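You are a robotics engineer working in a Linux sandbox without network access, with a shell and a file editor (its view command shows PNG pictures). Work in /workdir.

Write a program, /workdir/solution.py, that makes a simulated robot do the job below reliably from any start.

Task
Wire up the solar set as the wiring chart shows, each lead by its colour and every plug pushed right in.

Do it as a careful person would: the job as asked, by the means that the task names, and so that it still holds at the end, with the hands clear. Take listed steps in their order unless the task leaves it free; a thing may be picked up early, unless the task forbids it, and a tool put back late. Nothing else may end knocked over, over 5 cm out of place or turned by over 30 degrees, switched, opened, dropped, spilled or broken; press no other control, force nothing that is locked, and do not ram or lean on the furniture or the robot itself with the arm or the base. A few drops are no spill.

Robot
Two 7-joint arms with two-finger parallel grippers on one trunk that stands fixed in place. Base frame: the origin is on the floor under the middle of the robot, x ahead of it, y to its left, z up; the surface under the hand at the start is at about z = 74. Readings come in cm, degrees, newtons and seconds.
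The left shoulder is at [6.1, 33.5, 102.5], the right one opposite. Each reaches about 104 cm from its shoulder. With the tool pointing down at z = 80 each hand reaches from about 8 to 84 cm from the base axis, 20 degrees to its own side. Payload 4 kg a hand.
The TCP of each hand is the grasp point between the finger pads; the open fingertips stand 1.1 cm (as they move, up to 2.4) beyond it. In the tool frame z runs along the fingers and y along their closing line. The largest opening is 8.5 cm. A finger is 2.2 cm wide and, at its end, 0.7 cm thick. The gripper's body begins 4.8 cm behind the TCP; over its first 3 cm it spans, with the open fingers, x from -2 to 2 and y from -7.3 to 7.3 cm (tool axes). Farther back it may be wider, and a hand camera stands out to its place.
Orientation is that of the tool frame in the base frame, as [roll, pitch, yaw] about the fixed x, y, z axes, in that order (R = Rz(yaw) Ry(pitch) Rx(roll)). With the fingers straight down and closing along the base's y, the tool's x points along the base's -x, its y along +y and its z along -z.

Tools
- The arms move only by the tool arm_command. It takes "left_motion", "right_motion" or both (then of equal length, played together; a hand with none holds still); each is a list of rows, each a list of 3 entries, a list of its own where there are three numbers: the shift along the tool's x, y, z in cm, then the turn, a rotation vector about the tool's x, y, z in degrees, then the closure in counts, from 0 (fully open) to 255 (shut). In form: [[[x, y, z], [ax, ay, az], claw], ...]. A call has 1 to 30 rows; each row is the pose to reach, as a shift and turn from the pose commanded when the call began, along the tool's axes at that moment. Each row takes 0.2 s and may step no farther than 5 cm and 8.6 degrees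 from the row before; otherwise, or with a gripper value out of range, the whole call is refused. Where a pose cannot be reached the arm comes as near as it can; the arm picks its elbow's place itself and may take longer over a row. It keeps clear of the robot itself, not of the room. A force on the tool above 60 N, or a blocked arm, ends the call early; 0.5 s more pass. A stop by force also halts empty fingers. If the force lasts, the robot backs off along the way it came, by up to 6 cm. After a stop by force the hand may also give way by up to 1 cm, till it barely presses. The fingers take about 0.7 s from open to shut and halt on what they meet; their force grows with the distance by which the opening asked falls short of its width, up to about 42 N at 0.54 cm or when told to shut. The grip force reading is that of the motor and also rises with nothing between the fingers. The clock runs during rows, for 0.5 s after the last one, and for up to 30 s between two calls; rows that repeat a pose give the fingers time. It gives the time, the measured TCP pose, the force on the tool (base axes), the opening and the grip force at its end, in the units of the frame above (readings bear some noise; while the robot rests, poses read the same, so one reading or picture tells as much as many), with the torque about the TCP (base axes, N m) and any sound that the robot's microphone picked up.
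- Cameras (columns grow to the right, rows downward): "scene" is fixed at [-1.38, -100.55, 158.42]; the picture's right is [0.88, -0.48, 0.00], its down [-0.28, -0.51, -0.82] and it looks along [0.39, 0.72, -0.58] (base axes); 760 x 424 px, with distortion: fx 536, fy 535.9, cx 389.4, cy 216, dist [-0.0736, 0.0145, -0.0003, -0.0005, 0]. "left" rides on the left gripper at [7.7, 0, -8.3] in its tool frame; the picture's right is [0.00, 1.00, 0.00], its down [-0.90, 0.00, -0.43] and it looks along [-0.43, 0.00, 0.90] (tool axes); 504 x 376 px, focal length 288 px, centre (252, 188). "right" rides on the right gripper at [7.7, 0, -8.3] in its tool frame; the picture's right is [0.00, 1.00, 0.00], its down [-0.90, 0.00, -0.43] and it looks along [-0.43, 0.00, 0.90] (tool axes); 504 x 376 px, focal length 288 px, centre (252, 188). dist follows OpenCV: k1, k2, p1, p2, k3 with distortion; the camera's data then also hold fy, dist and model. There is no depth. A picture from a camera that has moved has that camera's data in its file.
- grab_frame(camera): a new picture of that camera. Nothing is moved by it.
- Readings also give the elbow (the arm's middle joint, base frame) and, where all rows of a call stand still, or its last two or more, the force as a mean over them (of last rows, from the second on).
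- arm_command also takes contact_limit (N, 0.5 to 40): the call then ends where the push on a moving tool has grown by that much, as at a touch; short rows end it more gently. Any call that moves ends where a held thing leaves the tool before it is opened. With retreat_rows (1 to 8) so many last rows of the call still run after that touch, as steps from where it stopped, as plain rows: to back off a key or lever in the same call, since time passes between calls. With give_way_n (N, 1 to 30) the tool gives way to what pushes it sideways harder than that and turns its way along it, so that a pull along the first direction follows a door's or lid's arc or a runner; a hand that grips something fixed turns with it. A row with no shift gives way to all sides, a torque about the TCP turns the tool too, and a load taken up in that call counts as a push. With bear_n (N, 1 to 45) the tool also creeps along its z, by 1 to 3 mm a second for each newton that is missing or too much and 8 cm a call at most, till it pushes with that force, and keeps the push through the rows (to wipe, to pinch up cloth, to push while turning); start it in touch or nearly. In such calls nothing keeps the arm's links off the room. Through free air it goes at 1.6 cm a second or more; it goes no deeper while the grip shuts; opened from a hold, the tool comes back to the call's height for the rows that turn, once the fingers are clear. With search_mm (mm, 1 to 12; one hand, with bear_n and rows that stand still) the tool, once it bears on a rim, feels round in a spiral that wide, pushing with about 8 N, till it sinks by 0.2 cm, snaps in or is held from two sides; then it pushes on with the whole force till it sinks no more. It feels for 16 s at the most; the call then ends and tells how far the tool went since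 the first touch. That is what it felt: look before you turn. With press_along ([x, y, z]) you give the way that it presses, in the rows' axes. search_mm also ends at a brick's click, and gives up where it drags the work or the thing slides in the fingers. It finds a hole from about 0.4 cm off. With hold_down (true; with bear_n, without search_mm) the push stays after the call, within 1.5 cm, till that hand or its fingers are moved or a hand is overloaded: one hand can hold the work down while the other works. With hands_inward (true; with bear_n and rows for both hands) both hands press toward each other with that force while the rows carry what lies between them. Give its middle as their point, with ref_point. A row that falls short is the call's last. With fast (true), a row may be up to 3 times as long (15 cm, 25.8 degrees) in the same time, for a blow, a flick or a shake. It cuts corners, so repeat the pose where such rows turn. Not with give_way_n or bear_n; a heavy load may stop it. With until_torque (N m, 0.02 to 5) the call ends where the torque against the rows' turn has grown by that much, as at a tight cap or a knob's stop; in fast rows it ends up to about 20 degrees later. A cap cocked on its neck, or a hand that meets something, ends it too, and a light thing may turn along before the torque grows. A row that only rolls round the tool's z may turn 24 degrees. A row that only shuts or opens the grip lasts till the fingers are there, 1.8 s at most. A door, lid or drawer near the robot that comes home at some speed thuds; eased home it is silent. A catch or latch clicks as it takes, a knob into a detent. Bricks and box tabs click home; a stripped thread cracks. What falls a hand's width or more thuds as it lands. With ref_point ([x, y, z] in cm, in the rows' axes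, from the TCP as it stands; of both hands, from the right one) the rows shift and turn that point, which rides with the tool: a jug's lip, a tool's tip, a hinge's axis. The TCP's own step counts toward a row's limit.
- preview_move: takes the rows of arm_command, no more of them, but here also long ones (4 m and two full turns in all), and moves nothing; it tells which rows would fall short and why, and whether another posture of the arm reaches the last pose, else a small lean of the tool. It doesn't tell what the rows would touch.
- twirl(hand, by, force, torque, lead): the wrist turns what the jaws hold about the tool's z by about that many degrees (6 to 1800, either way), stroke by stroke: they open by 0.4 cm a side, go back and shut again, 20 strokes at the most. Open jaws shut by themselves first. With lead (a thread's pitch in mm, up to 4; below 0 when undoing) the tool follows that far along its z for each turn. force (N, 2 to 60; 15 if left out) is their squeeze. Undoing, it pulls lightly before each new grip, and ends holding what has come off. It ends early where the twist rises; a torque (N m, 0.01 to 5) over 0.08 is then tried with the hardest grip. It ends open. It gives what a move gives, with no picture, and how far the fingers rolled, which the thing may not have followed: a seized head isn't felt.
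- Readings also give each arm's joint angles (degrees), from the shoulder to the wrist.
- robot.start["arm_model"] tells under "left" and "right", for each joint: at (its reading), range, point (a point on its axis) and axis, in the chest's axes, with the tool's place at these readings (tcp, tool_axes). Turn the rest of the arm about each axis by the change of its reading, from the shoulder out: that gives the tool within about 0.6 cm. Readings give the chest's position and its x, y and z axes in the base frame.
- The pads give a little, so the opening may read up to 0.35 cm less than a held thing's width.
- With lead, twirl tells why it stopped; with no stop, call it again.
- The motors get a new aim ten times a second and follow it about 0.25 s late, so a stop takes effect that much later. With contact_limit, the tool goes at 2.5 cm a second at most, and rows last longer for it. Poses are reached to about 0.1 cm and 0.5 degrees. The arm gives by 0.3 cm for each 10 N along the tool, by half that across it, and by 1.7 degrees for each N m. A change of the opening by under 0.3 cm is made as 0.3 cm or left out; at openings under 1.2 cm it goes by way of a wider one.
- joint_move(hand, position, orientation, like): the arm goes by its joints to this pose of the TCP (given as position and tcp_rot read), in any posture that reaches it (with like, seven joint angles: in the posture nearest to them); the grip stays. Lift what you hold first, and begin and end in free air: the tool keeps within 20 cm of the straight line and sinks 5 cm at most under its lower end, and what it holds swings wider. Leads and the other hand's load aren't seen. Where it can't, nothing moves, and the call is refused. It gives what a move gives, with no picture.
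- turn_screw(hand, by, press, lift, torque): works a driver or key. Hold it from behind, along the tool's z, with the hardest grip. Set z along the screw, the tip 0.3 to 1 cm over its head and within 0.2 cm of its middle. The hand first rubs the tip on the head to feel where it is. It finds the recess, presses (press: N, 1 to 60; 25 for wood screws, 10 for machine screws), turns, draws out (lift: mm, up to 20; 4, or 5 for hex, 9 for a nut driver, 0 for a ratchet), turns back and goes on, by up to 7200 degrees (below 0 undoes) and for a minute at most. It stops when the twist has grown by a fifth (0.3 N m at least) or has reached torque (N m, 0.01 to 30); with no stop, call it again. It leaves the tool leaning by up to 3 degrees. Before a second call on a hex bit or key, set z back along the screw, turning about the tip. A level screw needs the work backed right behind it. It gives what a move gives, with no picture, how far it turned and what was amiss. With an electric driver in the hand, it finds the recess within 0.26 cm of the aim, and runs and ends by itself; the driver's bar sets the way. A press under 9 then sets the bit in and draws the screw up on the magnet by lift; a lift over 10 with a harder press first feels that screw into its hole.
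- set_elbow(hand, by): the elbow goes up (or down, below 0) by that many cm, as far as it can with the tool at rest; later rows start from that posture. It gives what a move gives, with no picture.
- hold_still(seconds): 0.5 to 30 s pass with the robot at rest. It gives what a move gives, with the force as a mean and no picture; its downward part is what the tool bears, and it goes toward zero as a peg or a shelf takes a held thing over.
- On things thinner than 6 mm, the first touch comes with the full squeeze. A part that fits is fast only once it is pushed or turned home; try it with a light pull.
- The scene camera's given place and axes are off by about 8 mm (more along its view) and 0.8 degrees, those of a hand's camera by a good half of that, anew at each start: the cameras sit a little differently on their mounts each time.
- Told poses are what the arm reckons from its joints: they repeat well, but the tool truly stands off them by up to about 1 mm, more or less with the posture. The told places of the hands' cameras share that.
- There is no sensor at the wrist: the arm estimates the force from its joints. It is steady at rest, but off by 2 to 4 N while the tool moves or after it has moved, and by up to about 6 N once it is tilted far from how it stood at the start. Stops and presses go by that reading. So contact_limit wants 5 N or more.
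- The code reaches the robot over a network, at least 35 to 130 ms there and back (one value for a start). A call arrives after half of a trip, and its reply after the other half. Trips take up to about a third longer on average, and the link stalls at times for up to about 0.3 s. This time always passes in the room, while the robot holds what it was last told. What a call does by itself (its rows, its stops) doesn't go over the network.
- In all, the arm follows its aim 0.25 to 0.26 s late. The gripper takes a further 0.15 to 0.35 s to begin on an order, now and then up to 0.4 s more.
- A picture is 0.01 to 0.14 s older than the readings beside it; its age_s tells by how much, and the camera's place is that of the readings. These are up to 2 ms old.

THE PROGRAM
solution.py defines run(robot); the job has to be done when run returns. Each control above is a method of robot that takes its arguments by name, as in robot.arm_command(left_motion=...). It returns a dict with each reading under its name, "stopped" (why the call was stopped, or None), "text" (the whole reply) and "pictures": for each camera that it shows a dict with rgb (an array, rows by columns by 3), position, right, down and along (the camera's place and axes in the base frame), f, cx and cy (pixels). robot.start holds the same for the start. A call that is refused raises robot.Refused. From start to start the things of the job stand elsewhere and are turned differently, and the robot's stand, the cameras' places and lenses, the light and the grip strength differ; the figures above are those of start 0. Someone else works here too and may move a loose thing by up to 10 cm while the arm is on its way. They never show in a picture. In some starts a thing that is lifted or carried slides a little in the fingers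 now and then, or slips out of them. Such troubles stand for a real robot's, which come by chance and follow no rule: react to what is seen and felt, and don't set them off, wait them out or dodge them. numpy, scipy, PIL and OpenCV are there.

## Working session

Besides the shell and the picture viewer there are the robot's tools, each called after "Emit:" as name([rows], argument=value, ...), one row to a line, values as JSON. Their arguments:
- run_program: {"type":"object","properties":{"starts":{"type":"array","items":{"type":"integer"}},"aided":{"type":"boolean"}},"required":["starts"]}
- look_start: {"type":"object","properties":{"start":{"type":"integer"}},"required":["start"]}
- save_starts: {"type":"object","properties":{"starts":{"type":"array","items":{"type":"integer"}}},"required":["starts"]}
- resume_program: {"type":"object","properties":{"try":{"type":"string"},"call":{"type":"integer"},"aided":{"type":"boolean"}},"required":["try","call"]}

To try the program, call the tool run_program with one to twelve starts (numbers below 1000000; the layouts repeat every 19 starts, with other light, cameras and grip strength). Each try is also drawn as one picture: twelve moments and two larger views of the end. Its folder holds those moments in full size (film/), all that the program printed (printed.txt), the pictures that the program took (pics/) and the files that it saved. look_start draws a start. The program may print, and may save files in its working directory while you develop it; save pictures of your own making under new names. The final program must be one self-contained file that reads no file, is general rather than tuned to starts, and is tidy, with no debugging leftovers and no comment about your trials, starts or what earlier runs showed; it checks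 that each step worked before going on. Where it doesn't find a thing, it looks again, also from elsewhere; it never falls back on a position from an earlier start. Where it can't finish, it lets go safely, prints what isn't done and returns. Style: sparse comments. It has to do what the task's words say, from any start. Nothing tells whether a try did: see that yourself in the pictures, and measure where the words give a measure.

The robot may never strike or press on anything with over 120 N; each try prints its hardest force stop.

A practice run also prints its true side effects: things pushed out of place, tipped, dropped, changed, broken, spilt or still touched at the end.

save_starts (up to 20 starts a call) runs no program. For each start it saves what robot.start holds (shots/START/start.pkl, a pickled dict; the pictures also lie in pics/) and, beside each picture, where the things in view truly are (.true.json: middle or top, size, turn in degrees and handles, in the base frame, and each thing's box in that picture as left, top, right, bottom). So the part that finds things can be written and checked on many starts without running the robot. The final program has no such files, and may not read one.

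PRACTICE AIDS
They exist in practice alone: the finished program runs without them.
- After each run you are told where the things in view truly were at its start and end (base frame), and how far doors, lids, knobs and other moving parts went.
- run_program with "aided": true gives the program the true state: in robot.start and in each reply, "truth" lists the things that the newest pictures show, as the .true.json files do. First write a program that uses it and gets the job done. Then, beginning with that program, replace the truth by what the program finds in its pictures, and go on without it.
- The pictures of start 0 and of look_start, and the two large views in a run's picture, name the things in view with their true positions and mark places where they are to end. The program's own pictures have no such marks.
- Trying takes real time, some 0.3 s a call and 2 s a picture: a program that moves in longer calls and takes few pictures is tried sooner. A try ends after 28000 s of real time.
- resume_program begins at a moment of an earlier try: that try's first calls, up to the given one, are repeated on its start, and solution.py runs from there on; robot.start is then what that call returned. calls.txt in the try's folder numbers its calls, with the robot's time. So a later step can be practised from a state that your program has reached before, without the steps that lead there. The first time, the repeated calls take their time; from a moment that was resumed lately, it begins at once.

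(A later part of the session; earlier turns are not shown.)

```bash
cd /workdir; sed -n 1,260p src/d_job.py
```

```text
# ---------------------------------------------------------------- planning

STAND_OFF = -11.0
CARRY_HEIGHT = 9.5
LEAD_LENGTH = 47.0

# The paces at which the legs of a path are gone.
FEELING = {'contact_limit': SNAG}
BRISK = {'step': 3.5}
SLOW = {'step': 0.6}
SWINGLESS = {'step': 3.5, 'ease': 7}


class Plan(collections.namedtuple('Plan', 'cost arm target grasp legs landing socket')):
    @property
    def path(self):
        return [place for _, places in self.legs for place in places]


def grasp_of(plug, roll=0.0):
    """The hand's place to take a plug's body, a little behind its middle, just clear of the table."""
    return place_of(plug @ frame([0, 0, 0, 0, 0, roll]) @ frame([-0.38, 0, 0.025 * abs(roll) - 0.31, 0, 12]))


def clear_grasps(plug, seated):
    """The most upright grasp that keeps off the boxes, if any, in a list."""
    grasps = (grasp_of(plug, roll) for roll in (0, 3, -3, 6, -6, 9, -9))
    return [grasp for grasp in grasps if is_clear(grasp, seated, 0.3)][:1]


def seat(socket, roll=0.0):
    """The pose of a plug that is home in its socket."""
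    return frame([*(SOCKETS[socket] - [1.35, 0, 0]), 0, 0, roll])


def seat_grasps(socket, seated):
    """The (cost, grasp) ways to hold a plug in a socket."""
    grasps = [(1.5 * abs(roll), grasp_of(seat(socket, roll))) for roll in (0, -12, 12, -24, 24)]
    return [(cost, grasp) for cost, grasp in grasps if is_clear(grasp, seated - {socket}, 0.2)]


def raised(place, height=CARRY_HEIGHT, x=np.inf):
    return np.r_[min(place[0], x), place[1], height, place[3:]]


def hanging_over(spot, yaw, lift=3.0):
    """The hand's place from which the whole lead hangs down over a spot."""
    return np.r_[spot + 4.5 * heading(yaw), LEAD_LENGTH + lift, yaw, 45, 0]


def low_path(grasp, goal):
    return [raised(grasp), raised(grasp, x=STAND_OFF), raised(goal, x=-8)]


def lifting(arm, out, yaw):
    """The easiest path that drags a lead's near end to where the arm can rise, and lifts it till it all but hangs."""
    paths = []
    for shift, share in itertools.product(range(-40, 41, 8), (0, 1)):
        y = out[1] + shift
        turned = [np.r_[-12, y, z, yaw, pitch, 0] for z, pitch in ((34, 35), (27, 30), (20, 20), (12, 12))]
        risen = turned[np.argmin(arm.strain(turned) + [0, 5, 10, 15])]
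        path = [shifted(out, y=share * shift), turned[-1], risen, hanging_over([-16, y], yaw, -5)]
        paths.append((arm.effort([out, *path]) + 0.7 * abs(shift) + share, path))
    return min(paths, key=first)[1]


def laying(spot, goal):
    """The legs that carry a hanging lead over a spot, and lay it from there towards the goal."""
    # As the cord is laid it draws the far plug along, and pushes it outward.
    top = hanging_over(spot + [1, 4 * np.sign(spot[1] - goal[1])], goal[3])
    end = raised(goal, x=-8)
    laid = raised(end, max(LEAD_LENGTH - np.linalg.norm(end[:2] - top[:2]), CARRY_HEIGHT))
    return [(SWINGLESS, [top]), (SWINGLESS, [shifted(top, z=-4), laid, end])]


class Table:
    """The leads on the table, as they were last seen from above."""

    def __init__(self):
        self.grid = level_grid(0.3)
        self.map = {colour: np.zeros(self.grid.shape[:2], np.float32) for colour in CHART}

    def note(self, view):
        paint = {colour: view.sample(amount, self.grid) for colour, amount in view.paint().items()}
        shaded = ndimage.distance_transform_edt(np.max([paint[c] for c in CHROMA], axis=0) < 0.5) * CELL < 0.8
        paint['black'] = np.maximum(paint['black'], view.sample(view.dark_lines, self.grid)) * ~shaded
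        strongest = np.max(list(paint.values()), axis=0)
        seen = view.sample(view.free, self.grid) > 0.99
        seen &= on_table(self.grid, 0.6 if view.arm.calibrated else 2)
        for colour in CHART:
            self.map[colour][seen] = (paint[colour] * (paint[colour] >= strongest))[seen]

    def read(self, image, points):
        index = (np.asarray(points)[..., :2] - self.grid[0, 0, :2]) / CELL
        return ndimage.map_coordinates(image, np.moveaxis(index.reshape(-1, 2), -1, 0), order=1, mode='nearest')

    def crowding(self, colour):
        """How likely a plug that is laid at each point is to end up against another lead."""
        room = ndimage.distance_transform_edt(np.max([self.map[c] for c in CHART if c != colour], axis=0) < 0.5) * CELL
        return ndimage.gaussian_filter(1.0 * (room < 2.2), 1.8 / CELL)

    def hindrance(self, colour, grasp):
        """How much lies where the fingers would come down, from 0 to 1."""
        points = np.mgrid[-1.35:1.4:0.15, -2:2.05:0.15, 0:1].reshape(3, -1).T
        under = apply(frame(grasp[:4]), points)
        cover = [self.read(self.map[c], under) * ((c != colour) | (np.abs(points[:, 1]) > 1.0)) for c in CHART]
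        return min(1.0, 8 * np.mean(np.max(cover, axis=0) > 0.5))

    def points(self, colour):
        pieces, _ = ndimage.label(self.map[colour] > 0.35, np.ones((3, 3)))
        large = (pieces > 0) & (np.bincount(pieces.ravel())[pieces] > 40)
        return self.grid[::2, ::2][large[::2, ::2]][:, :2]

    def cord(self, colour):
        """Points on a lead, and the distance along it from each to each."""
        points = self.points(colour)
        if not 30 < len(points) < 2000:
            raise Trouble(f'the {colour} lead was not seen')
        gaps = spatial.distance_matrix(points, points)
        links = np.maximum(csgraph.minimum_spanning_tree(gaps * (gaps < 5)).toarray(), gaps * (gaps < 0.7))
        along = csgraph.dijkstra(links, directed=False)
        joined = max(np.isfinite(along), key=np.sum)
        return points[joined], along[np.ix_(joined, joined)]


class Planner:
    """Weighs the next moves for one lead; with each attempt it puts up with more."""

    def __init__(self, cell, colour, attempt, seated):
        self.cell, self.table, self.colour, self.attempt, self.seated = cell, cell.table, colour, attempt, seated
        self.empty = sorted(set(CHART[colour]) - seated)
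        self.anchors = [SOCKETS[socket] for socket in CHART[colour] if socket in seated]
        self.crowding = self.table.crowding(colour)
        seats = [(*option, socket) for socket in self.empty for option in seat_grasps(socket, seated)]
        self.seats = {arm: arm.turns(seats) for arm in cell.arms}
        self.spots = {socket: self.spots_beside(socket) for socket in self.empty if not self.anchors}
        rests = [(np.array([x, y], float), yaw) for y in range(-84, 16, 4)
                 for x, yaw in ((-9, 0), (-13, 0), (-14, -90), (-14, 90), (-18, -90), (-18, 90))]
        self.rests = [(self.lying(xy, yaw, self.empty) + self.staleness(xy) + self.curl(yaw, self.anchors), xy, yaw)
                      for xy, yaw in rests if all(np.linalg.norm(xy - anchor[:2]) < 32 for anchor in self.anchors)]

    def staleness(self, xy, reach=2.5):
        return 40 * sum(np.linalg.norm(xy - before) < reach for before in self.cell.tried[self.colour])

    def curl(self, side, anchors):
        """A lead that is laid away from its second socket ends in a standing loop."""
        return 30 * any((SOCKETS[socket][1] - anchor[1]) * side < 0 for socket in self.empty for anchor in anchors)

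    def lying(self, xy, yaw, sockets):
        """How ill a plug would lie there, to be taken to one of the sockets."""
        ways = [(strain + cost + 0.1 * abs(grasp[3] - goal[3]), cost, arm, low_path(grasp, goal)) for arm in self.cell.arms
                for strain, grasp in arm.turns([(0, grasp_of(frame([*xy, 0.6, yaw])))])
                for cost, goal, socket in self.seats[arm] if socket in sockets]
        onward = min([150] + [cost + arm.effort(path) for _, cost, arm, path in sorted(ways, key=first)[:2]])
        return onward + self.table.read(self.crowding, [xy + k * heading(yaw) for k in (0, -3, -7)]) @ [80, 30, 10]

    def spots_beside(self, socket):
        """Where the far plug may be laid while the near one goes to this socket."""
        others, y = set(self.empty) - {socket}, SOCKETS[socket][1]
        spots = [(abs(x + 17) + 6 * excess(-21, x) + abs(abs(side) - 27) + self.curl(side, [SOCKETS[socket]]),
                  np.array([x, y + side]), 80 * np.sign(side))
                 for x in range(-24, -11, 2) for side in (-32, -29, -26, -23, -20, 20, 23, 26, 29, 32)]
        return [(cost + self.lying(xy, yaw, others) + self.staleness(xy, 5), xy) for cost, xy, yaw in spots if on_table(xy, 5)]

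    def ways(self, arm, grasp):
        """The (cost, legs, landing, socket) ways on from a grasp of a plug: to a socket, or to a better place."""
        up, out, _ = low_path(grasp, grasp)
        lift = functools.lru_cache()(lambda yaw: lifting(arm, out, yaw))
        for socket in self.empty:
            for cost, goal, _ in [option for option in self.seats[arm] if option[2] == socket][:4]:
                if self.anchors:
                    yield cost, [(FEELING, [up, out]), (BRISK, low_path(grasp, goal)[2:])], goal[:2], socket
                    continue
                lifted = lift(360 * round(goal[3] / 360))
                legs = [(FEELING, [up, out]), (BRISK, lifted), (SLOW, [shifted(lifted[-1], z=7)])]
                cost += 0.7 * abs(lifted[-1][1] - out[1])
                costs, spots = zip(*self.spots[socket])
                for k in np.argsort(arm.strain([laying(spot, goal)[0][1][0] for spot in spots]) + costs)[:3]:
                    yield cost + costs[k], legs + laying(spots[k], goal), spots[k], socket
        rests = [(cost + 0.5 * np.linalg.norm(xy - grasp[:2]), grasp_of(frame([*xy, 0.68, yaw]))) for cost, xy, yaw in self.rests
                 if np.linalg.norm(xy - grasp[:2]) > 8 or abs(wrap(yaw - grasp[3])) > 45]
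        for cost, goal in arm.turns(rests)[:8]:
            yield cost + 120 + 20 * self.attempt, [(FEELING, [up, out]), (BRISK, [raised(goal), goal])], goal[:2], None

    def ranked(self, plans):
        plans = [plan._replace(cost=plan.cost + plan.arm.effort(plan.path) + 20 * (plan.arm is not self.cell.active))
                 for plan in plans]
        plans = (plan for plan in sorted(plans, key=first) if plan.cost < np.inf
                 and all(is_clear(place, self.seated, 0.2) for place in between(plan.path, 4, 15)))
        return list(itertools.islice(plans, 8))

    def bother(self, grasp):
        """The cost of what lies in the way of a grasp of a plug; inf if that is too much."""
        cost = 120 * self.table.hindrance(self.colour, grasp)
        return cost if cost < 42 + 5 * self.attempt else np.inf

    def by_plug(self, plugs):
        takes = [(self.bother(grasp) + self.staleness(plug[:2, 3]), overlap, grasp, plug)
                 for plug, overlap in plugs for grasp in clear_grasps(plug, self.seated)]
        takes = [(cost + 100 * (plugs[0][1] - overlap) + 2 * abs(grasp[5]), grasp, plug)
                 for cost, overlap, grasp, plug in takes if cost < 55 + 5 * self.attempt]
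        return self.ranked(Plan(taking + cost, arm, plug, grasp, *way) for arm in self.cell.arms
                           for taking, grasp, plug in arm.turns(takes) for cost, *way in self.ways(arm, grasp))

    def by_seated(self, plugs):
        """Plans that unplug the wired end and lay the whole lead anew; that is a late resort."""
        if not self.anchors or self.attempt % 3 < 2:
            return []
        socket, = self.seated.intersection(CHART[self.colour])
        anew = Planner(self.cell, self.colour, self.attempt, self.seated - {socket})
        return anew.ranked(Plan(taking + cost, arm, seat(socket), grasp, legs, landing, goal) for arm in self.cell.arms
                           for taking, grasp in arm.turns(seat_grasps(socket, self.seated))[:2]
                           for cost, legs, landing, goal in anew.ways(arm, shifted(grasp, x=-2.5)) if goal)

    def cord_grasps(self, plugs):
        """The (cost, grasp, cord's pose, length to the loose end, length to the socket) ways to take the cord."""
        points, along = self.table.cord(self.colour)
        gaps = np.linalg.norm(points - (self.anchors or [points[0]])[0][:2], axis=1)
        lengths = along[gaps.argmin()] + gaps.min()
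        ends = [np.linalg.norm(points - plug[:2, 3], axis=1).argmin() for plug, _ in plugs] or [lengths.argmax()]
        tails = along[ends].min(axis=0)
        for k in np.flatnonzero(tails > 3.5)[::3]:
            near = np.linalg.norm(points - points[k], axis=1) < 1.6
            middle = points[near].mean(axis=0)
            spread, axes = np.linalg.eigh((points[near] - middle).T @ (points[near] - middle) / near.sum())
            if spread[0] > 0.08 or spread[1] < 0.5:
                continue
            yaw = bearing(axes[:, 1] * -np.sign(tails[near] @ (points[near] - middle) @ axes[:, 1]))
            pose = frame([*middle, 0.3, yaw])
            cost = 4 * tails[k] + self.staleness(middle) + 5 * excess(middle[0], -6) + 5 * excess(-26, middle[0])
            for flip in (0, 180):
                grasps = ((abs(askew) + pitch, np.r_[middle, 0.03 + 0.018 * pitch, yaw + flip + askew, pitch, 0])
                          for askew in (0, 20, -20, 40, -40) for pitch in (0, 10))
                for awkward, grasp in itertools.islice((g for g in grasps if is_clear(g[1], self.seated)), 1):
                    awkward += 100 * self.table.hindrance(self.colour, grasp)
                    yield cost + awkward, grasp, pose, tails[k], min(lengths[k], LEAD_LENGTH - tails[k])

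    def tugs(self, arm, grasp, pose, tail, length):
        """The (cost, legs, landing) ways to lift the loose end by the cord and lay it on a free place."""
        tail, options = min(tail, 15), []
        own = self.table.points(self.colour)
        for cost, xy, yaw in self.rests:
            hand_yaw = yaw + wrap(grasp[3] - place_of(pose)[3])
            top = np.r_[xy - 3 * heading(yaw), 26, hand_yaw, 0, 0]
            down = np.r_[xy - tail * heading(yaw), 0.9, hand_yaw, 0, 0]
            for anchor in self.anchors:
                top[2] = max(tail + 4, min(tail + 8, np.sqrt(excess((length - 4) ** 2, ((top[:2] - anchor[:2]) ** 2).sum())) + 5))
                cost += 30 * excess(max(np.linalg.norm(p[:3] - anchor) for p in (top, down)), length - 2)
            if not self.anchors:
                cost += 6 * excess(10, np.linalg.norm(own - xy, axis=1).min())
            if on_table(down, 7):
                options.append((cost + np.linalg.norm(xy - grasp[:2]), down, top, xy))
        for cost, down, top, xy in arm.turns(options)[:6]:
            top = np.r_[top[:3], down[3:]]
            out = raised(grasp, x=STAND_OFF)
            laid = [raised(top, min(top[2], tail + 3)), raised(down, 3), down]
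            yield cost, [(FEELING, [raised(grasp, 4), out, np.r_[out[:2], top[2:]], top]), (BRISK, laid)], xy

    def by_cord(self, plugs):
        takes = list(self.cord_grasps(plugs))
```

```bash
cd /workdir; sed -n 260,600p src/d_job.py
```

```text
        takes = list(self.cord_grasps(plugs))
        return self.ranked(Plan(taking + cost, arm, pose, grasp, legs, landing, None) for arm in self.cell.arms
                           for taking, grasp, pose, *lengths in arm.turns(takes)[:8]
                           for cost, legs, landing in self.tugs(arm, grasp, pose, *lengths))


# ---------------------------------------------------------------- the job

class Cell:
    def __init__(self, robot):
        self.robot, self.reply = robot, robot.start
        self.arms = [Arm(self, side) for side in ('left', 'right')]
        self.active = None
        self.table = Table()
        self.seated = set()
        self.tried = {colour: [] for colour in CHART}
        self.expected = {}

    def find_board(self):
        views = [View(arm, self.robot.start['pictures'][arm.side]) for arm in self.arms]
        spots = [dark_spots(view) for view in views]
        votes, place = match_row(np.concatenate(spots))
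        for (yaw, tilt), arm in itertools.product(((0, 25), (-40, 25), (40, 25), (0, 45)), self.arms):
            if votes < 7.5 and arm.move(np.r_[arm.place[:2], max(arm.place[2], 32), yaw, tilt, 0], rest=2):
                spots.append(dark_spots(arm.look()))
                votes, place = max((votes, place), match_row(spots[-1]), match_row(np.concatenate(spots[-2:])), key=first)
        dbg('board', votes, place)
        if votes < 5.5:
            raise Trouble('the solar set was not found')
        for view in views:
            view.arm.site = view.arm.board = frame(place + [0, 0, TABLE_HEIGHT, 0])
            view.update()
            self.table.note(view)

    def use(self, arm):
        if arm is not self.active:
            for other in self.arms:
                if other is not arm:
                    other.park()
            self.active = arm
        if not arm.calibrated and not arm.calibrate():
            raise Trouble(f'the {arm.side} camera could not be set right')

    def go(self, options):
        """Takes the hand that gets there most easily to one of the (cost, place) options; gives its arm."""
        def effort(arm):
            return min(arm.turns(options), key=first, default=[999])[0] + 12 * (arm is not self.active)

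        for arm in sorted(self.arms, key=effort):
            if effort(arm) < 999:
                self.use(arm)
                arm.claw = GAP
                if arm.go(options):
                    return arm
        return None

    def look_from(self, options):
        arm = self.go(options)
        view = arm and arm.look()
        if view:
            self.table.note(view)
        return view

    def overview(self, y):
        """A picture of the table's whole depth round y."""
        return self.look_from([(0.7 * abs(side) + 0.3 * abs(yaw) + tilt,
                                np.r_[np.array([-14, y + side]) - back * heading(yaw), 28, yaw, tilt, 0])
                               for side in (0, -8, 8, -16, 16) for yaw in (0, -30, 30) for tilt, back in ((0, 3.3), (15, 10.6))])

    def find(self, colour):
        """The loose plugs of a lead, looked for where they should be and then all over the table."""
        points = self.table.points(colour)
        y = self.expected.pop(colour, np.median(points[:, 1]) + 4 if len(points) else -38)
        self.table.map[colour][:] = 0
        anchors = [SOCKETS[socket][1] for socket in CHART[colour] if socket in self.seated]
        farther = [at for at in (5, -17, -39, -61, -83) if abs(at - y) > 8 and all(abs(at - a) < 45 for a in anchors)]
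        for at in [y] + sorted(farther, key=lambda at: abs(at - y)):
            view = self.overview(at)
            plugs = find_plugs(view, colour) if view else []
            dbg('find', colour, at, *[np.r_[place_of(p)[[0, 1, 3]].round(1), o] for p, o in plugs[:3]])
            if plugs and plugs[0][1] > 0.66:
                return [plug for plug in plugs[:3] if plug[1] > plugs[0][1] - 0.15]
        return []

    def choose(self, plans):
        """The first of the plans that its arm can follow; the hand is then over the grasp."""
        for plan in plans:
            self.use(plan.arm)
            plan.arm.claw = GAP
            seated = [shifted(raised(plan.path[-1], 4.5), x=6.5)] if plan.socket else []
            if plan.arm.reach(shifted(plan.grasp, z=6)) and plan.arm.can_follow([plan.grasp, *plan.path, *seated]):
                dbg('plan', plan.cost, plan.arm.side, plan.grasp[[0, 1, 3, 5]].round(), plan.landing, plan.path[-1][[0, 1, 3, 5]].round(), plan.socket)
                return plan
            dbg('cannot', plan.arm.side, plan.grasp[[0, 1, 3, 5]].round(), plan.landing, plan.socket, _REC[0].log[-1][2].get('text', '')[17:150])
        return None

    def sight(self, arm, place):
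        if not arm.reach(place):
            raise Trouble('the hand did not get to the lead')
        view = arm.look()
        self.table.note(view)
        return view

    def sight_aside(self, arm, grasp, height):
        """A second picture of what is to be grasped, to tell its height by."""
        sides = [shifted(grasp, *(step * heading(grasp[3] + 90)), z=height) for step in (7, -7, 5, -5)]
        sides = [side for side in sides if is_clear(side, self.seated, 1.5)] + [shifted(grasp, z=height + 5)]
        return self.sight(arm, sides[np.argmin(arm.strain(sides) + 4 * np.arange(len(sides)))])

    def pick(self, planner, plan):
        """Takes a plug by its body; gives the hand's pose as seen from the plug."""
        def grasp_at(pose):
            grasps = clear_grasps(pose, self.seated)
            if not grasps or abs(wrap(grasps[0][3] - plan.grasp[3])) > 45:
                raise Trouble('the plug does not lie as it seemed')
            return place_of(frame(grasps[0]), plan.grasp[3])

        arm, colour = plan.arm, planner.colour
        above = self.sight(arm, shifted(plan.grasp, z=6))
        near = [(np.linalg.norm((pose - plan.target)[:2, 3]), pose) for pose, overlap in find_plugs(above, colour) if overlap > 0.62]
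        distance, plug = min(near, key=first, default=(np.inf, None))
        if distance > 2.5:
            raise Trouble('the plug is not where it was')
        plug, overlap = locate_plug([above, self.sight_aside(arm, grasp_at(plug), 7)], colour, plug)
        grasp = grasp_at(plug)
        self.table.note(above)
        dbg('hover', place_of(plug), overlap, self.table.hindrance(colour, grasp))
        if overlap < 0.62 or planner.bother(grasp) == np.inf:
            raise Trouble('the plug does not lie free')
        if not (arm.move(shifted(grasp, z=6), shifted(grasp, z=3)) and arm.settle(grasp, **FEELING)):
            arm.move(shifted(grasp, z=6))
            raise Trouble('something lies under the fingers')
        opening = arm.grip(SHUT)
        hold = place_of(np.linalg.inv(plug @ frame([0, 0, 0, 0, 0, grasp[5]])) @ frame(arm.actual))
        dbg('gripped', opening, arm.reading('finger_force'), hold, arm.force())
        if not 1.1 < opening < 1.35:
            self.let_go(arm)
            raise Trouble('the fingers missed the plug')
        return frame(hold * [1, 0, 1, 0, 1, 0])

    def hold_seated(self, arm, grasp):
        """Shuts the fingers on a plug in its socket; gives their opening."""
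        return arm.grip(SHUT) if arm.settle(grasp, **FEELING) else GAP

    def unplug(self, planner, plan):
        """Draws a lead's wired plug out of its socket; gives the hand's pose as seen from the plug."""
        arm = plan.arm
        if 1.1 < self.hold_seated(arm, plan.grasp) < 1.35:
            for force in (10, 18, 26, 34, 42):
                going = arm.bear(shifted(plan.grasp, x=-0.3), -force)
                dbg('pull', force, arm.actual - plan.grasp, arm.force(), arm.opening)
                if not going or arm.actual[0] < plan.grasp[0] - 0.55:
                    break
            if arm.move(shifted(plan.grasp, x=-2.5), step=0.7) and arm.opening > 1.1:
                self.seated -= set(CHART[planner.colour])
                return frame(grasp_of(np.eye(4)))
        self.let_go(arm)
        raise Trouble('the plug did not come out')

    def let_go(self, arm):
        arm.move(arm.actual, ease=1)
        arm.grip(GAP)
        arm.move(shifted(arm.place, x=-1, z=6))

    def put_down(self, arm, colour):
        """Lays what the hand holds on a free place of the table close by."""
        here = arm.place
        if arm.opening > 0.1:
            depths = (-11, -9, -7) if abs(wrap(here[3])) < 45 else (-17, -15, -13, -11)
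            places = [np.r_[x, here[1] + side, 0.45, here[3], 12, 0] for x in depths for side in range(-10, 11, 2)]
            costs = (60 * self.table.read(self.table.crowding(colour), places) + arm.strain(places)
                     + np.linalg.norm((places - here)[:, :2], axis=1))
            place = places[np.argmin(costs)]
            arm.move(raised(here, max(here[2], CARRY_HEIGHT)), raised(place), place, **FEELING)
        self.expected[colour] = arm.place[1]
        self.let_go(arm)

    def push(self, arm, socket, home):
        """Pushes along the socket, ever harder and at last rocking, till the plug snaps in; also gives how deep it got."""
        mouth, reached = frame(SOCKETS[socket]), [-0.75]
        for force, tilt in ((7, 0), (13, 0), (19, 0), (25, 0), (31, 0), (31, 3), (31, 6), (31, 0), (31, -3), (31, -6), (43, 0)):
            tilted = place_of(mouth @ frame([0, 0, 0, 0, tilt]) @ np.linalg.inv(mouth) @ frame(home), home[3])
            if tilt < 0 and not is_clear(tilted, self.seated, 0):
                continue
            going = arm.bear(shifted(tilted, x=reached[-1] + (0.15 if force < 15 else 0.35)), force)
            reached.append(arm.actual[0] - tilted[0])
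            dbg('push', force, arm.actual - home, arm.force(), 'snap' in self.reply['text'], arm.opening)
            if 'snap' in self.reply['text']:
                if arm.opening > 1.1:
                    arm.bear(shifted(tilted, x=reached[-1] + 0.15), 20)
                    dbg('after', arm.actual - home, arm.force(), arm.opening)
                return True, reached[1]
            if not going or reached[-1] > 0.55 or (force == 13 and reached[2] < min(reached[1] + 0.06, -0.2)):
                break
        return False, reached[1]

    def insert(self, arm, socket, hold, above):
        home = place_of(seat(socket, above[5]) @ hold, above[3])
        if not arm.settle(shifted(home, x=-4, z=4), shifted(home, x=-2.7, z=0.3), shifted(home, x=-1.7)):
            return False
        dev_look(arm)
        snapped, depth = self.push(arm, socket, home)
        for rise in (-0.4, 0.4):
            if not snapped and arm.opening > 1.1 and depth < -0.2:
                arm.move(arm.actual, shifted(home, x=-1.9), step=1)
                snapped = arm.settle(shifted(home, x=-1.7, z=rise)) and self.push(arm, socket, shifted(home, z=rise))[0]
        if snapped:
            self.let_go(arm)
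            self.seated.add(socket)
        else:
            arm.move(arm.actual, shifted(home, x=-3), step=1)
        return snapped

    def follow(self, plan):
        """Goes a plan's legs; a lead that is caught on the first one is laid back."""
        arm, start = plan.arm, plan.arm.place
        for k, (pace, places) in enumerate(plan.legs):
            if not (arm.move(*places, rest=2, **pace) and dev_leg(arm, pace is SWINGLESS)):
                if k == 0:
                    arm.move(raised(start, min(arm.place[2], CARRY_HEIGHT)), shifted(start, z=0.4), **FEELING)
                    self.let_go(arm)
                return False
        return True

    def carry(self, take, planner, plan):
        """Takes a plug to its socket, or to a place from where it can be taken there."""
        arm, hold = plan.arm, take(planner, plan)
        carried = self.follow(plan)
        dbg('carried', carried, arm.opening, arm.force(), self.reply['t'])
        if not carried or arm.opening < 1.1:
            raise Trouble('the plug could not be carried')
        self.expected[planner.colour] = plan.landing[1]
        if not plan.socket:
            self.let_go(arm)
        elif not self.insert(arm, plan.socket, hold, plan.path[-1]):
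            raise Trouble('the plug did not go home')

    def tug(self, planner, plan):
        """Takes a lead by its cord and lays its loose end where it can be taken."""
        arm = plan.arm
        views = [self.sight(arm, shifted(plan.grasp, z=9)), self.sight_aside(arm, plan.grasp, 9)]
        middle = locate_cord(views, planner.colour, plan.target)
        dbg('located', middle, plan.grasp[:2])
        if middle is None:
            raise Trouble('the cord is not where it was')
        grasp = np.r_[middle[:2], max(middle[2] - 0.7, plan.grasp[2]), plan.grasp[3:]]
        if not (is_clear(grasp, self.seated, 0.2) and arm.move(raised(grasp, 9), shifted(grasp, z=2.5))):
            raise Trouble('the cord does not lie free')
        arm.settle(grasp, **FEELING)
        held = 0.1 < arm.grip(SHUT) < 1.4
        dbg('cord', arm.opening, arm.actual, arm.force())
        if held and not self.follow(plan):
            raise Trouble('the cord is caught')
        dbg('tugged', arm.opening, arm.force())
        self.expected[planner.colour] = arm.place[1]
        self.let_go(arm)

    def advance(self, colour, attempt):
        """Makes the best move that there is for a lead."""
        plugs = self.find(colour)
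        planner = Planner(self, colour, attempt, set(self.seated))
        for plans, action in ((planner.by_plug, functools.partial(self.carry, self.pick)),
                              (planner.by_seated, functools.partial(self.carry, self.unplug)),
                              (planner.by_cord, self.tug)):
            dbg({'by_cord': 'TUG', 'by_seated': 'ANEW', 'by_plug': 'PLUG'}[plans.__name__])
            plan = self.choose(plans(plugs))
            if plan:
                self.tried[colour].append(plan.target[:2, 3])
                return action(planner, plan)
        raise Trouble(f'the {colour} lead cannot be taken')

    def press_home(self):
        """Feels for each wired plug and presses it in once more, as cords may have drawn it back."""
        for socket in [socket for socket in SOCKETS if socket in self.seated]:
            arm = self.go([(cost, shifted(grasp, z=4)) for cost, grasp in seat_grasps(socket, self.seated)])
            if not arm:
                continue
            grasp = shifted(arm.place, z=-4)
            opening = self.hold_seated(arm, grasp)
            if opening < 1.1:
                self.seated.remove(socket)
            elif opening < 1.35:
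                for force in (12, 20, 20):
                    arm.bear(shifted(grasp, x=arm.actual[0] - grasp[0] + 0.15), force)
                    dbg('press', socket, arm.actual - grasp, arm.force(), arm.opening, 'snap' in self.reply['text'])
            dbg('pressed', socket, opening)
            self.let_go(arm)

    def inspect(self):
        """Looks at all sockets from the front; one whose hole shows twice is empty."""
        holes = collections.Counter()
        for y in (-2, -14, -26, -38, -50, -62, -74):
            view = self.look_from([(0.5 * abs(yaw) + abs(tilt - 35), self.arms[0].aimed(np.array([0, y, 5]), 30, yaw, tilt))
                                   for yaw in (0, -20, 20, -40, 40) for tilt in (20, 35, 50)])
            holes.update(socket for socket in self.seated if view and find_ring(view, SOCKETS[socket], 0.3) is not None)
        dbg('inspect', dict(holes))
        self.seated -= {socket for socket, count in holes.items() if count > 1}

    def missing(self):
        return [colour for colour in CHART if not set(CHART[colour]) <= self.seated]

    def wire(self):
        self.find_board()
        for _ in range(ROUNDS):
            for colour, attempt in itertools.product(CHART, range(ATTEMPTS)):
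                try:
                    if colour in self.missing():
                        self.advance(colour, attempt)
                except (Trouble, self.robot.Refused) as trouble:
                    dbg('TROUBLE', trouble)
                    if self.active and self.active.claw == SHUT:
                        self.put_down(self.active, colour)
            self.press_home()
            self.inspect()
            if not self.missing():
                return


ROUNDS, ATTEMPTS = 2, 10


def run(robot):
    cell = Cell(robot)
    try:
        cell.wire()
    except (Trouble, robot.Refused) as trouble:
        print(f'Stopped: {trouble}.')
    for arm in cell.arms:
        arm.park()
    dbg('END', cell.missing())
    print(f"Not wired: {', '.join(cell.missing())}." if cell.missing() else 'All leads are wired.')
```

```bash
cd /workdir; python3 sm.py 014 2>&1 | head -60; cat d.sh; cat t_calls.py; cat t_dry.py
```

```text
014_start0 | YEL ok ok | ORA ok TUG@112 ok | RED TUG@184 !where_it_was@205 ok !cannot_be_taken@250+ ANEW@265 ok ok | WHI ok ok | BLA !not_lie_free@380+ TUG@397 !STOPPED:stopped in row 3 (right hand): the force@408 !cord_is_caught@412 TUG@420 !where_it_was@451+++ TUG@514 TUG@550 | GRE ok ok | BLU ok TUG@663 ANEW@692 ok NOSNAP@733(-0.56) ok  | BLA TUG@895 TUG@927 ok ok  
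   END []
014_start1 | YEL ok ok | ORA ok TUG@136 ANEW@156 ok ok | RED ok ok | WHI ok ok | BLA ok !STOPPED:stopped in row 2 (right hand): the held @360 !fingers_missed_plug@362 !STOPPED:stopped in row 2 (right hand): the held @376 !fingers_missed_plug@378 TUG@384 ok | GRE ok ok | BLU ok !STOPPED:stopped in row 20 (right hand): the arm @526 !not_be_carried@526 !STOPPED:stopped in row 3 (right hand): the force@527 !STOPPED:stopped in row 14 (right hand): the arm @532 ok  
   END []
014_start2 | YEL ok ok | ORA ok ok | RED ok ok | WHI TUG@218 ok ok | BLA TUG@298 ok ok | GRE ok ok | BLU TUG@437 !STOPPED:stopped in row 8 (right hand): the held @449 !cord_is_caught@453 !not_be_carried@475 ok ok  
   END []
014_start3 | YEL ok !not_lie_free@70 ANEW@76 ok ok | ORA ok ok | RED TUG@184 ok ok | WHI ok ok | BLA !not_lie_free@328 ok ok | GRE ok ok | BLU ok TUG@486 ok  
   END []
014_start4 | YEL ok ok | ORA ok ok | RED ok ok | WHI ok ok | BLA !not_lie_free@294+ TUG@314 ok ok | GRE !not_lie_free@399 TUG@406 ok ok | BLU move ok ok  
   END []
014_start5 | YEL ok ok | ORA ok ok | RED ok ok | WHI ok TUG@263 ok | BLA ok ok | GRE ok ok | BLU ok ok  
   END []
014_start7 | YEL ok ok | ORA ok ok | RED ok ok | WHI ok ok | BLA ok TUG@311 ANEW@348 ok !fingers_missed_plug@386 !not_lie_free@396 ANEW@402 ok !fingers_missed_plug@440++ TUG@478 | GRE ok ok | BLU ok ok  | BLA ok  
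   END []
014_start9 | YEL ok ok | ORA ok ok | RED ok ok | WHI NOSNAP@228(0.72) !STOPPED:stopped in row 6 (left hand): the held t@232 !not_go_home@232 ok ANEW@275 ok ok | BLA TUG@353 ok NOSNAP@422(-0.8) NOSNAP@427(-1.17) NOSNAP@434(0.75) !STOPPED:stopped in row 6 (left hand): the held t@435 !not_go_home@435 TUG@463 ok | GRE ok ok | BLU !not_lie_free@574 ok ok  
   END []
014_start10 | YEL ok ok | ORA NOSNAP@110(0.61) NOSNAP@116(0.63) !STOPPED:stopped in row 7 (left hand): the held t@117 !not_go_home@117 ok ok | RED TUG@215 !not_lie_free@242 ok ok | WHI !STOPPED:stopped in row 13 (right hand): the held@319 !not_be_carried@319 ok ok | BLA TUG@384 ok ok | GRE TUG@462 ok ok | BLU !not_lie_free@542+ TUG@561 ok ok  
   END []
014_start11 | YEL NOSNAP@55(0.63) NOSNAP@59(0.12) !STOPPED:stopped in row 3 (left hand): the held t@60 NOSNAP@60(0.67) !not_go_home@61 !not_be_carried@91+ ok ok | ORA ok ok | RED ok ok | WHI ok ok | BLA TUG@379 ok ok | GRE ok ok | BLU ok ok  
   END []
014_start12 | YEL !not_be_carried@42 ok ok | ORA ok ok | RED ok ok | WHI ok ok | BLA ok TUG@333 ok | GRE ok ok | BLU ok ok  
   END []
014_start16 | YEL TUG@31 !not_be_carried@67+ ok ok | ORA ok ok | RED ok NOSNAP@310(0.72) NOSNAP@316(0.7) !STOPPED:stopped in row 5 (left hand): the held t@317 !not_go_home@317 ANEW@332 ok ok | WHI ok ok | BLA TUG@454 ok ok | GRE ok ok | BLU ok ok  
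   END []
#!/bin/bash
# d.sh RUN START FROM TO
awk -v a=$3 -v b=$4 '{n=substr($1,2,length($1)-2)+0; if(n>=a&&n<=b) print}' runs/$1_start$2/dbg.txt | grep -v "] free " | cut -c1-${5:-170}
from rp import *
R=Replay(sys.argv[1]); np.set_printoptions(precision=1,suppress=True,linewidth=200)
for i in range(int(sys.argv[2]),int(sys.argv[3])+1):
    n,kw,r=R.L[i]
    if n in('grab_frame','preview_move'): print(i,n[:4]); continue
    if 'refused' in r: print(i,n,r); continue
    side='left' if 'left_motion' in kw or kw.get('hand')=='left' else 'right'; a=R.arms[side]; R.cell.reply=r; a.resume()
    print(i,side[0],len(kw.get(side+'_motion',[])),a.actual[:5],'F',a.force(),'op',a.opening,(r['stopped'] or '')[:60].replace('stopped in ',''),*([a.joints.round().astype(int)] if len(sys.argv)>4 else []))
import pickle,sys,time
DRY=1
exec(open('solution.py').read())
class R:
    Refused=KeyError
def show(P): return [len(P),round(P[0].cost),P[0].arm.side[0],P[0].grasp[[0,1,3]].round().astype(int),P[0].landing.round().astype(int),P[0].path[-1][[0,1,3,5]].round().astype(int),P[0].socket] if P else ['NONE']
for k in map(int,sys.argv[1:]):
    r=R(); r.start=pickle.load(open(f'shots/{k}/start.pkl','rb'))
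    Arm.move=lambda *a,**k: False
    c=Cell(r); views=[View(a,r.start['pictures'][a.side]) for a in c.arms]; c.find_board()
    for v in views: v.update()
    for col in CHART:
        pl=max([find_plugs(v,col) for v in views],key=lambda p:sum(o for _,o in p[:2]))[:2]
        t=time.time(); Q=Planner(c,col,0,set()); t1=time.time(); P=Q.by_plug(pl); t2=time.time()
        try: T=Q.by_cord(pl)
        except Trouble: T=[]
        dbg(k,col[:3],t1-t,t2-t1,time.time()-t2,*show(P),'|',*show(T))
```

View /workdir/start0/pics/000_scene.png

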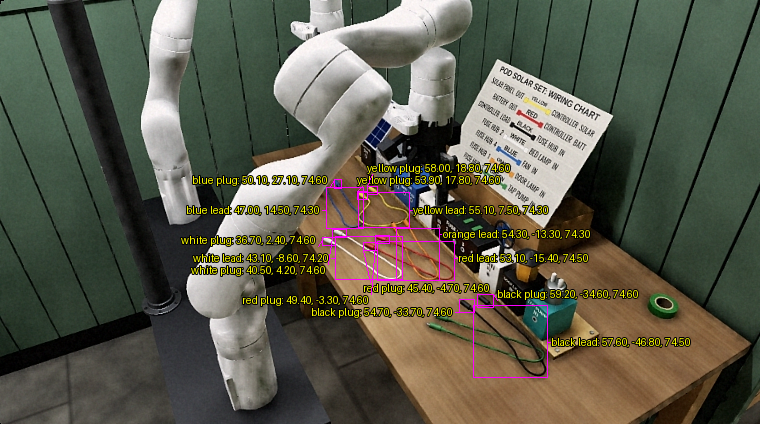

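```bash
cd /workdir; export OMP_NUM_THREADS=1; ./d.sh 014 12 20 75; python3 t_calls.py 014_start12 27 47 j; echo; ./d.sh 014 16 48 90; python3 t_calls.py 014_start16 55 72 j; echo;  ./d.sh 014 11 70 120; python3 t_calls.py 014_start11 79 96 j
```

```text
[23] calibrated left 7 7 102 [0.04 0.09 0.21] [66.89 46.02 74.04 -0.01] [ 0.47 -0.25 0.91 0.04 0.01 0.21 -0.07] [-0. 0.03 -0. -0.01 -0.02 0.01 -0. ]
[26] find yellow -15.9 [ -3.9 -12.6 100.4 0.81] [ -8. -13.3 100.8 0.81]
[26] PLUG
[29] plan 73.01 left [ -8. -14. 101. 0.] [-12. -26.] [-8. 0. 0. 0.] solar panel out
[33] hover [ -8.09 -13.38 0.6 100.93 -0. 0. ] 0.89 0.02
[36] gripped 1.2 30.8 [-0.38 0.03 -0.33 -0.07 12.1 0.22] [-0.6 1.2 0.6]
[41] top [ -6.5 -30.01 49.99 -0.01 45. 0. ] [2.6 1.5 0.6]
[42] carried False 1.2 [2.5 0.6 0. ] 65.5
[42] TROUBLE the plug could not be carried
[48] unwound left [-16.3 -8.1 3.8 103.1 0.6 84.7 155. ]
[51] find yellow -21.46 [ -6.2 -21.6 -18.4 0.85] [-10.8 -29.8 -31.9 0.85]
[51] PLUG
[54] plan 65.31 left [ -7. -21. -18. 0.] [-12. -26.] [-8. 0. 0. 0.] solar panel out
[58] hover [ -6.27 -21.62 0.6 -18.8 -0. 0. ] 0.87 0.0
[62] gripped 1.2 30.9 [-0.42 -0.01 -0.38 -0.08 11.98 -0.03] [-0.3 -0.3 1.3]
[67] top [ -6.5 -30. 49.99 0. 44.99 0.01] [ 3. 2.6 -1. ]
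[68] carried True 1.2 [ 1.2 1. -0.2] 133.8
[72] push 7 [-0.48 0.02 0.02 0.07 -0.2 0.16] [-6.9 2.8 0.2] False 1.2
[73] push 13 [-0.35 0.06 0.03 -0.28 -0.5 -0.03] [-13.1 2.29 -0.3 ] False 1.2
[74] push 19 [ 0.13 0.03 0.03 -0.08 -0.2 -0.03] [-17.2 2.69 -0.89] True 1.2
[75] after [ 0.14 0.02 0.03 -0.09 -0.6 -0.13] [-25. 2.29 0.41] 1.2
27 prev
28 l 18 [ -8.  -13.7   6.2 100.9  12.1] F [-0.2  1.1  0.4] op 2.08  [19 46 20 83 -3 56 77]
29 prev
30 grab
31 prev
32 l 6 [-15.  -15.    7.2 100.8  12.1] F [0.1 1.  0.8] op 2.08  [25 39 22 97 -3 50 74]
33 grab
34 l 6 [ -8.1 -13.7   3.2 100.9  12.1] F [-0.8  0.7  1.8] op 2.08  [19 49 20 84 -4 52 76]
35 l 6 [ -8.1 -13.7   0.3 100.9  12.1] F [-0.6  1.2  0.6] op 2.08  [19 52 20 85 -5 49 77]
36 l 1 [ -8.1 -13.8   0.3 100.9  12.1] F [-0.6  1.2  0.6] op 1.2  [19 52 20 85 -5 49 77]
37 l 8 [-11.1 -13.7   9.4 100.9  12.1] F [0.6 1.5 1.1] op 1.2  [21 40 22 88 -3 57 77]
38 l 28 [-11.5 -13.6  42.   -0.1  44.8] F [2.8 1.9 1. ] op 1.2  [-106   14 -119  104   29   40  156]
39 l 16 [-11.5 -13.7  49.   -0.2  44.8] F [2.5 1.5 0.8] op 1.2  [-104   14 -121   92   27   53  159]
40 l 13 [ -6.5 -30.   50.   -0.1  45.2] F [2.6 1.5 0.6] op 1.2  [-104  -11 -117   78    3   54  162]
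41 grab
42 l 25 [ -7.2 -17.5  33.7   0.5  31. ] F [2.5 0.6 0. ] op 1.2  [-172   -9 -175   96    2   45  176]
43 l 14 [ -6.9 -21.4   0.5   0.4  12. ] F [ 0.1  0.2 -0. ] op 1.2  [-170  -44 -175  100   -5   24  176]
44 l 2 [ -6.8 -21.4   0.5   0.4  12. ] F [ 0.7  0.8 -0.3] op 1.2  [-170  -44 -175  100   -4   24  176]
45 l 1 [ -6.8 -21.4   0.5   0.4  12. ] F [ 0.6  0.8 -0.1] op 2.08  [-170  -44 -175  100   -4   24  176]
46 l 5 [ -7.8 -21.4   6.5   0.4  12.1] F [ 1.2  0.1 -0.2] op 2.08  [-169  -37 -174  100   -4   31  176]
47 l 10 [-19.9 -21.4  25.    0.4  12.1] F [ 1.1 -0.1 -1.6] op 2.08  [-146  -10 -152  104   -4   55  175]

[49] find yellow 4.12 [-9.2 4.1 1.3 0.87] [-14.5 -6.7 -59.7 0.85] [-27.9 8.9 159.9 0.59]
[49] PLUG
[52] plan 39.23 left [-10. 4. 1. 0.] [-16. -29.] [-8. 0. 0. 0.] solar panel out
[58] hover [-9.02 3.99 0.6 1. -0. 0. ] 0.75 0.0
[61] gripped 1.16 29.9 [-0.41 -0.03 -0.3 -0.09 12.06 -0.13] [-0.6 0.3 -0.9]
[66] top [-10.58 -33.04 49.91 -0.01 45.02 0.04] [-0.7 1.29 -2.1 ]
[67] carried False 1.16 [-2. -0.31 -1.1 ] 109.5
[67] TROUBLE the plug could not be carried
[73] unwound left [-172.2 7.8 -151.7 102.3 3.6 84.8 155.1]
[76] find yellow -6.53 [-5.1 -6.4 2.8 0.91] [-16.1 -29.4 -71.9 0.91]
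[76] PLUG
[79] plan 25.37 left [-6. -6. 3. 0.] [-16. -29.] [-8. 0. 0. 0.] solar panel out
[85] hover [-5.12 -6.46 0.6 3.14 -0. 0. ] 0.76 0.0
[89] gripped 1.19 29.9 [-0.33 0.05 -0.34 0.02 11.72 0.18] [-0.61 2.2 -0.1 ]
55 grab
56 prev
57 l 6 [-9.6 11.   7.2  1.4 12. ] F [-1.6  1.3 -0.9] op 2.09  [-53  43 -51 109  51  39 153]
58 grab
59 l 6 [-9.5  3.9  3.3  0.9 11.9] F [-1.2  1.4 -0.7] op 2.09  [-39  44 -43 114  58  32 137]
60 l 6 [-9.4  4.   0.3  0.9 12. ] F [-1.   0.6 -1.6] op 2.09  [-36  46 -38 114  63  27 132]
61 l 1 [-9.4  4.   0.3  0.9 12.1] F [-0.6  0.3 -0.9] op 1.16  [-36  46 -38 114  63  27 132]
62 l 8 [-11.    4.    9.5   1.4  12. ] F [-1.7  0.6 -1.2] op 1.16  [-46  37 -52 113  48  39 144]
63 l 16 [-11.6   4.1  42.   -0.2  45.1] F [-1.5  0.2 -2. ] op 1.16  [-112   29 -127  109   40   47  155]
64 l 16 [-11.5   4.   48.9  -0.2  45. ] F [ 0.7 -0.1 -0.5] op 1.16  [-111   28 -130   96   36   59  159]
65 l 19 [-10.6 -33.   49.9  -0.2  45.2] F [-0.7  1.3 -2.1] op 1.16  [-103   -9 -148   76   28   65  130]
66 grab
67 l 26 [-8.5 -7.2 20.9  0.9 19.4] F [-2.  -0.3 -1.1] op 1.16  [-172  -14 -175  109    1   38  175]
68 l 10 [-8.7 -6.5 16.1  1.3 16.3] F [0.1 2.1 0.2] op 1.16  [-172  -19 -174  110    0   34  177]
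69 l 2 [-8.7 -6.5 16.2  1.3 16.4] F [-0.   2.   0.3] op 1.16  [-172  -19 -174  110    0   34  177]
70 l 1 [-8.7 -6.5 16.1  1.3 16.4] F [-0.4  1.9 -0.1] op 2.09  [-172  -19 -174  111    0   34  177]
71 l 5 [-9.7 -6.5 22.1  1.3 16.4] F [-2.   1.6 -1.3] op 2.09  [-173  -13 -175  106    2   44  176]
72 l 7 [-20.1  -6.5  25.    1.3  16.3] F [-0.5  0.7 -1.3] op 2.09  [-166    2 -170  118    4   48  172]

[72] cannot left [ -3. -0. 363. 0.] [-16. 11.8] controller solar all short: row 12, 13, 14 (row 12: joint 3, 7 at its end (1 is at the shoulder); short by 9.5 cm and 7.0 
[74] unwound left [-10.5 -8.2 8.6 103.3 1.2 84.8 153.8]
[78] plan 66.38 left [-12. -21. 308. 0.] [-16. 11.8] [ -8. -20. 360. 0.] controller solar
[82] hover [-11.65 -21.09 0.6 -52.71 -0. 0. ] 0.72 0.05
[85] gripped 1.2 27.0 [-0.37 0.03 -0.3 -0.04 11.99 -0.06] [2.1 0.5 0.2]
[90] top [-10.5 15.8 49.98 360. 44.98 0. ] [ 0.2 1.3 -0. ]
[91] carried False 1.2 [ 0.5 -0.2 0.4] 188.5
[91] TROUBLE the plug could not be carried
[97] unwound left [-10.5 -8.1 8.8 103.1 1.1 84.9 154.1]
[101] find yellow -13.34 [-14.7 14.4 82. 0.87] [ -4.5 -12.9 -53.6 0.83]
[101] PLUG
[104] plan 83.37 left [ -5. -13. 306. 9.] [-12. 8.8] [ -8. -20. 360. 0.] controller solar
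[108] hover [ -4.5 -12.99 0.6 -53.41 -0. 0. ] 0.76 0.0
[112] gripped 1.16 26.4 [-0.33 0.01 -0.03 -0.03 12.15 0.33] [ 2.1 -0.7 -1.9]
[117] top [ -6.5 12.8 49.97 360. 44.98 0. ] [ 0.7 1. -0.4]
[118] carried False 1.16 [ 2.7 2.1 -1.1] 266.4
[118] TROUBLE the plug could not be carried
79 grab
80 prev
81 l 6 [ -6.3 -16.5   7.3 307.8  11.9] F [-0.3  0.1  0.5] op 2.08  [  9  36  18 103 -32  41 -99]
82 grab
83 l 6 [-11.9 -20.7   3.3 307.2  12. ] F [0.4 0.1 0.2] op 2.08  [ 12  35  13 115 -37  28 -96]
84 l 6 [-11.9 -20.8   0.3 307.2  12. ] F [2.  0.5 0.1] op 2.08  [  9  39   9 116 -41  23 -93]
85 l 1 [-11.9 -20.8   0.3 307.3  12. ] F [2.1 0.5 0.2] op 1.2  [  9  39   9 116 -41  23 -93]
86 l 8 [-11.8 -20.7   9.5 307.7  12. ] F [ 1.3  0.4 -0.8] op 1.2  [  17   28   20  112  -31   38 -104]
87 l 22 [-11.5 -12.7  42.  360.1  44.8] F [ 3.4 -0.5 -1. ] op 1.2  [ 108   26  143  112  -47   56 -132]
88 l 16 [-11.5 -12.7  49.  360.   44.8] F [ 1.7 -0.3 -0.6] op 1.2  [ 106   26  145   99  -43   67 -138]
89 l 17 [-10.5  15.8  50.  360.   45.2] F [ 0.2  1.3 -0. ] op 1.2  [  96   -7  148   78  -33   69 -122]
90 grab
91 l 26 [ -8.5 -13.5  17.2 359.4  18.1] F [ 0.5 -0.2  0.4] op 1.2  [ 173  -17  175  112   -1   33 -176]
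92 l 9 [ -9.  -13.3   5.5 358.6  12.3] F [0.9 0.1 2.2] op 1.2  [ 172  -32  174  114    1   22 -176]
93 l 2 [ -9.  -13.3   5.5 358.6  12.3] F [1.  0.  2.2] op 1.2  [ 172  -32  174  114    1   22 -176]
94 l 1 [ -9.  -13.4   5.5 358.6  12.3] F [ 0.9 -0.   2.3] op 2.08  [ 172  -32  174  114    1   22 -176]
95 l 5 [-10.  -13.4  11.5 358.6  12.4] F [0.7 1.6 0.2] op 2.08  [ 170  -24  173  113    1   31 -176]
96 l 8 [-20.  -13.5  25.1 358.6  12.4] F [ 0.8  0.3 -0.3] op 2.08  [ 153    1  159  115   -4   54 -171]
```

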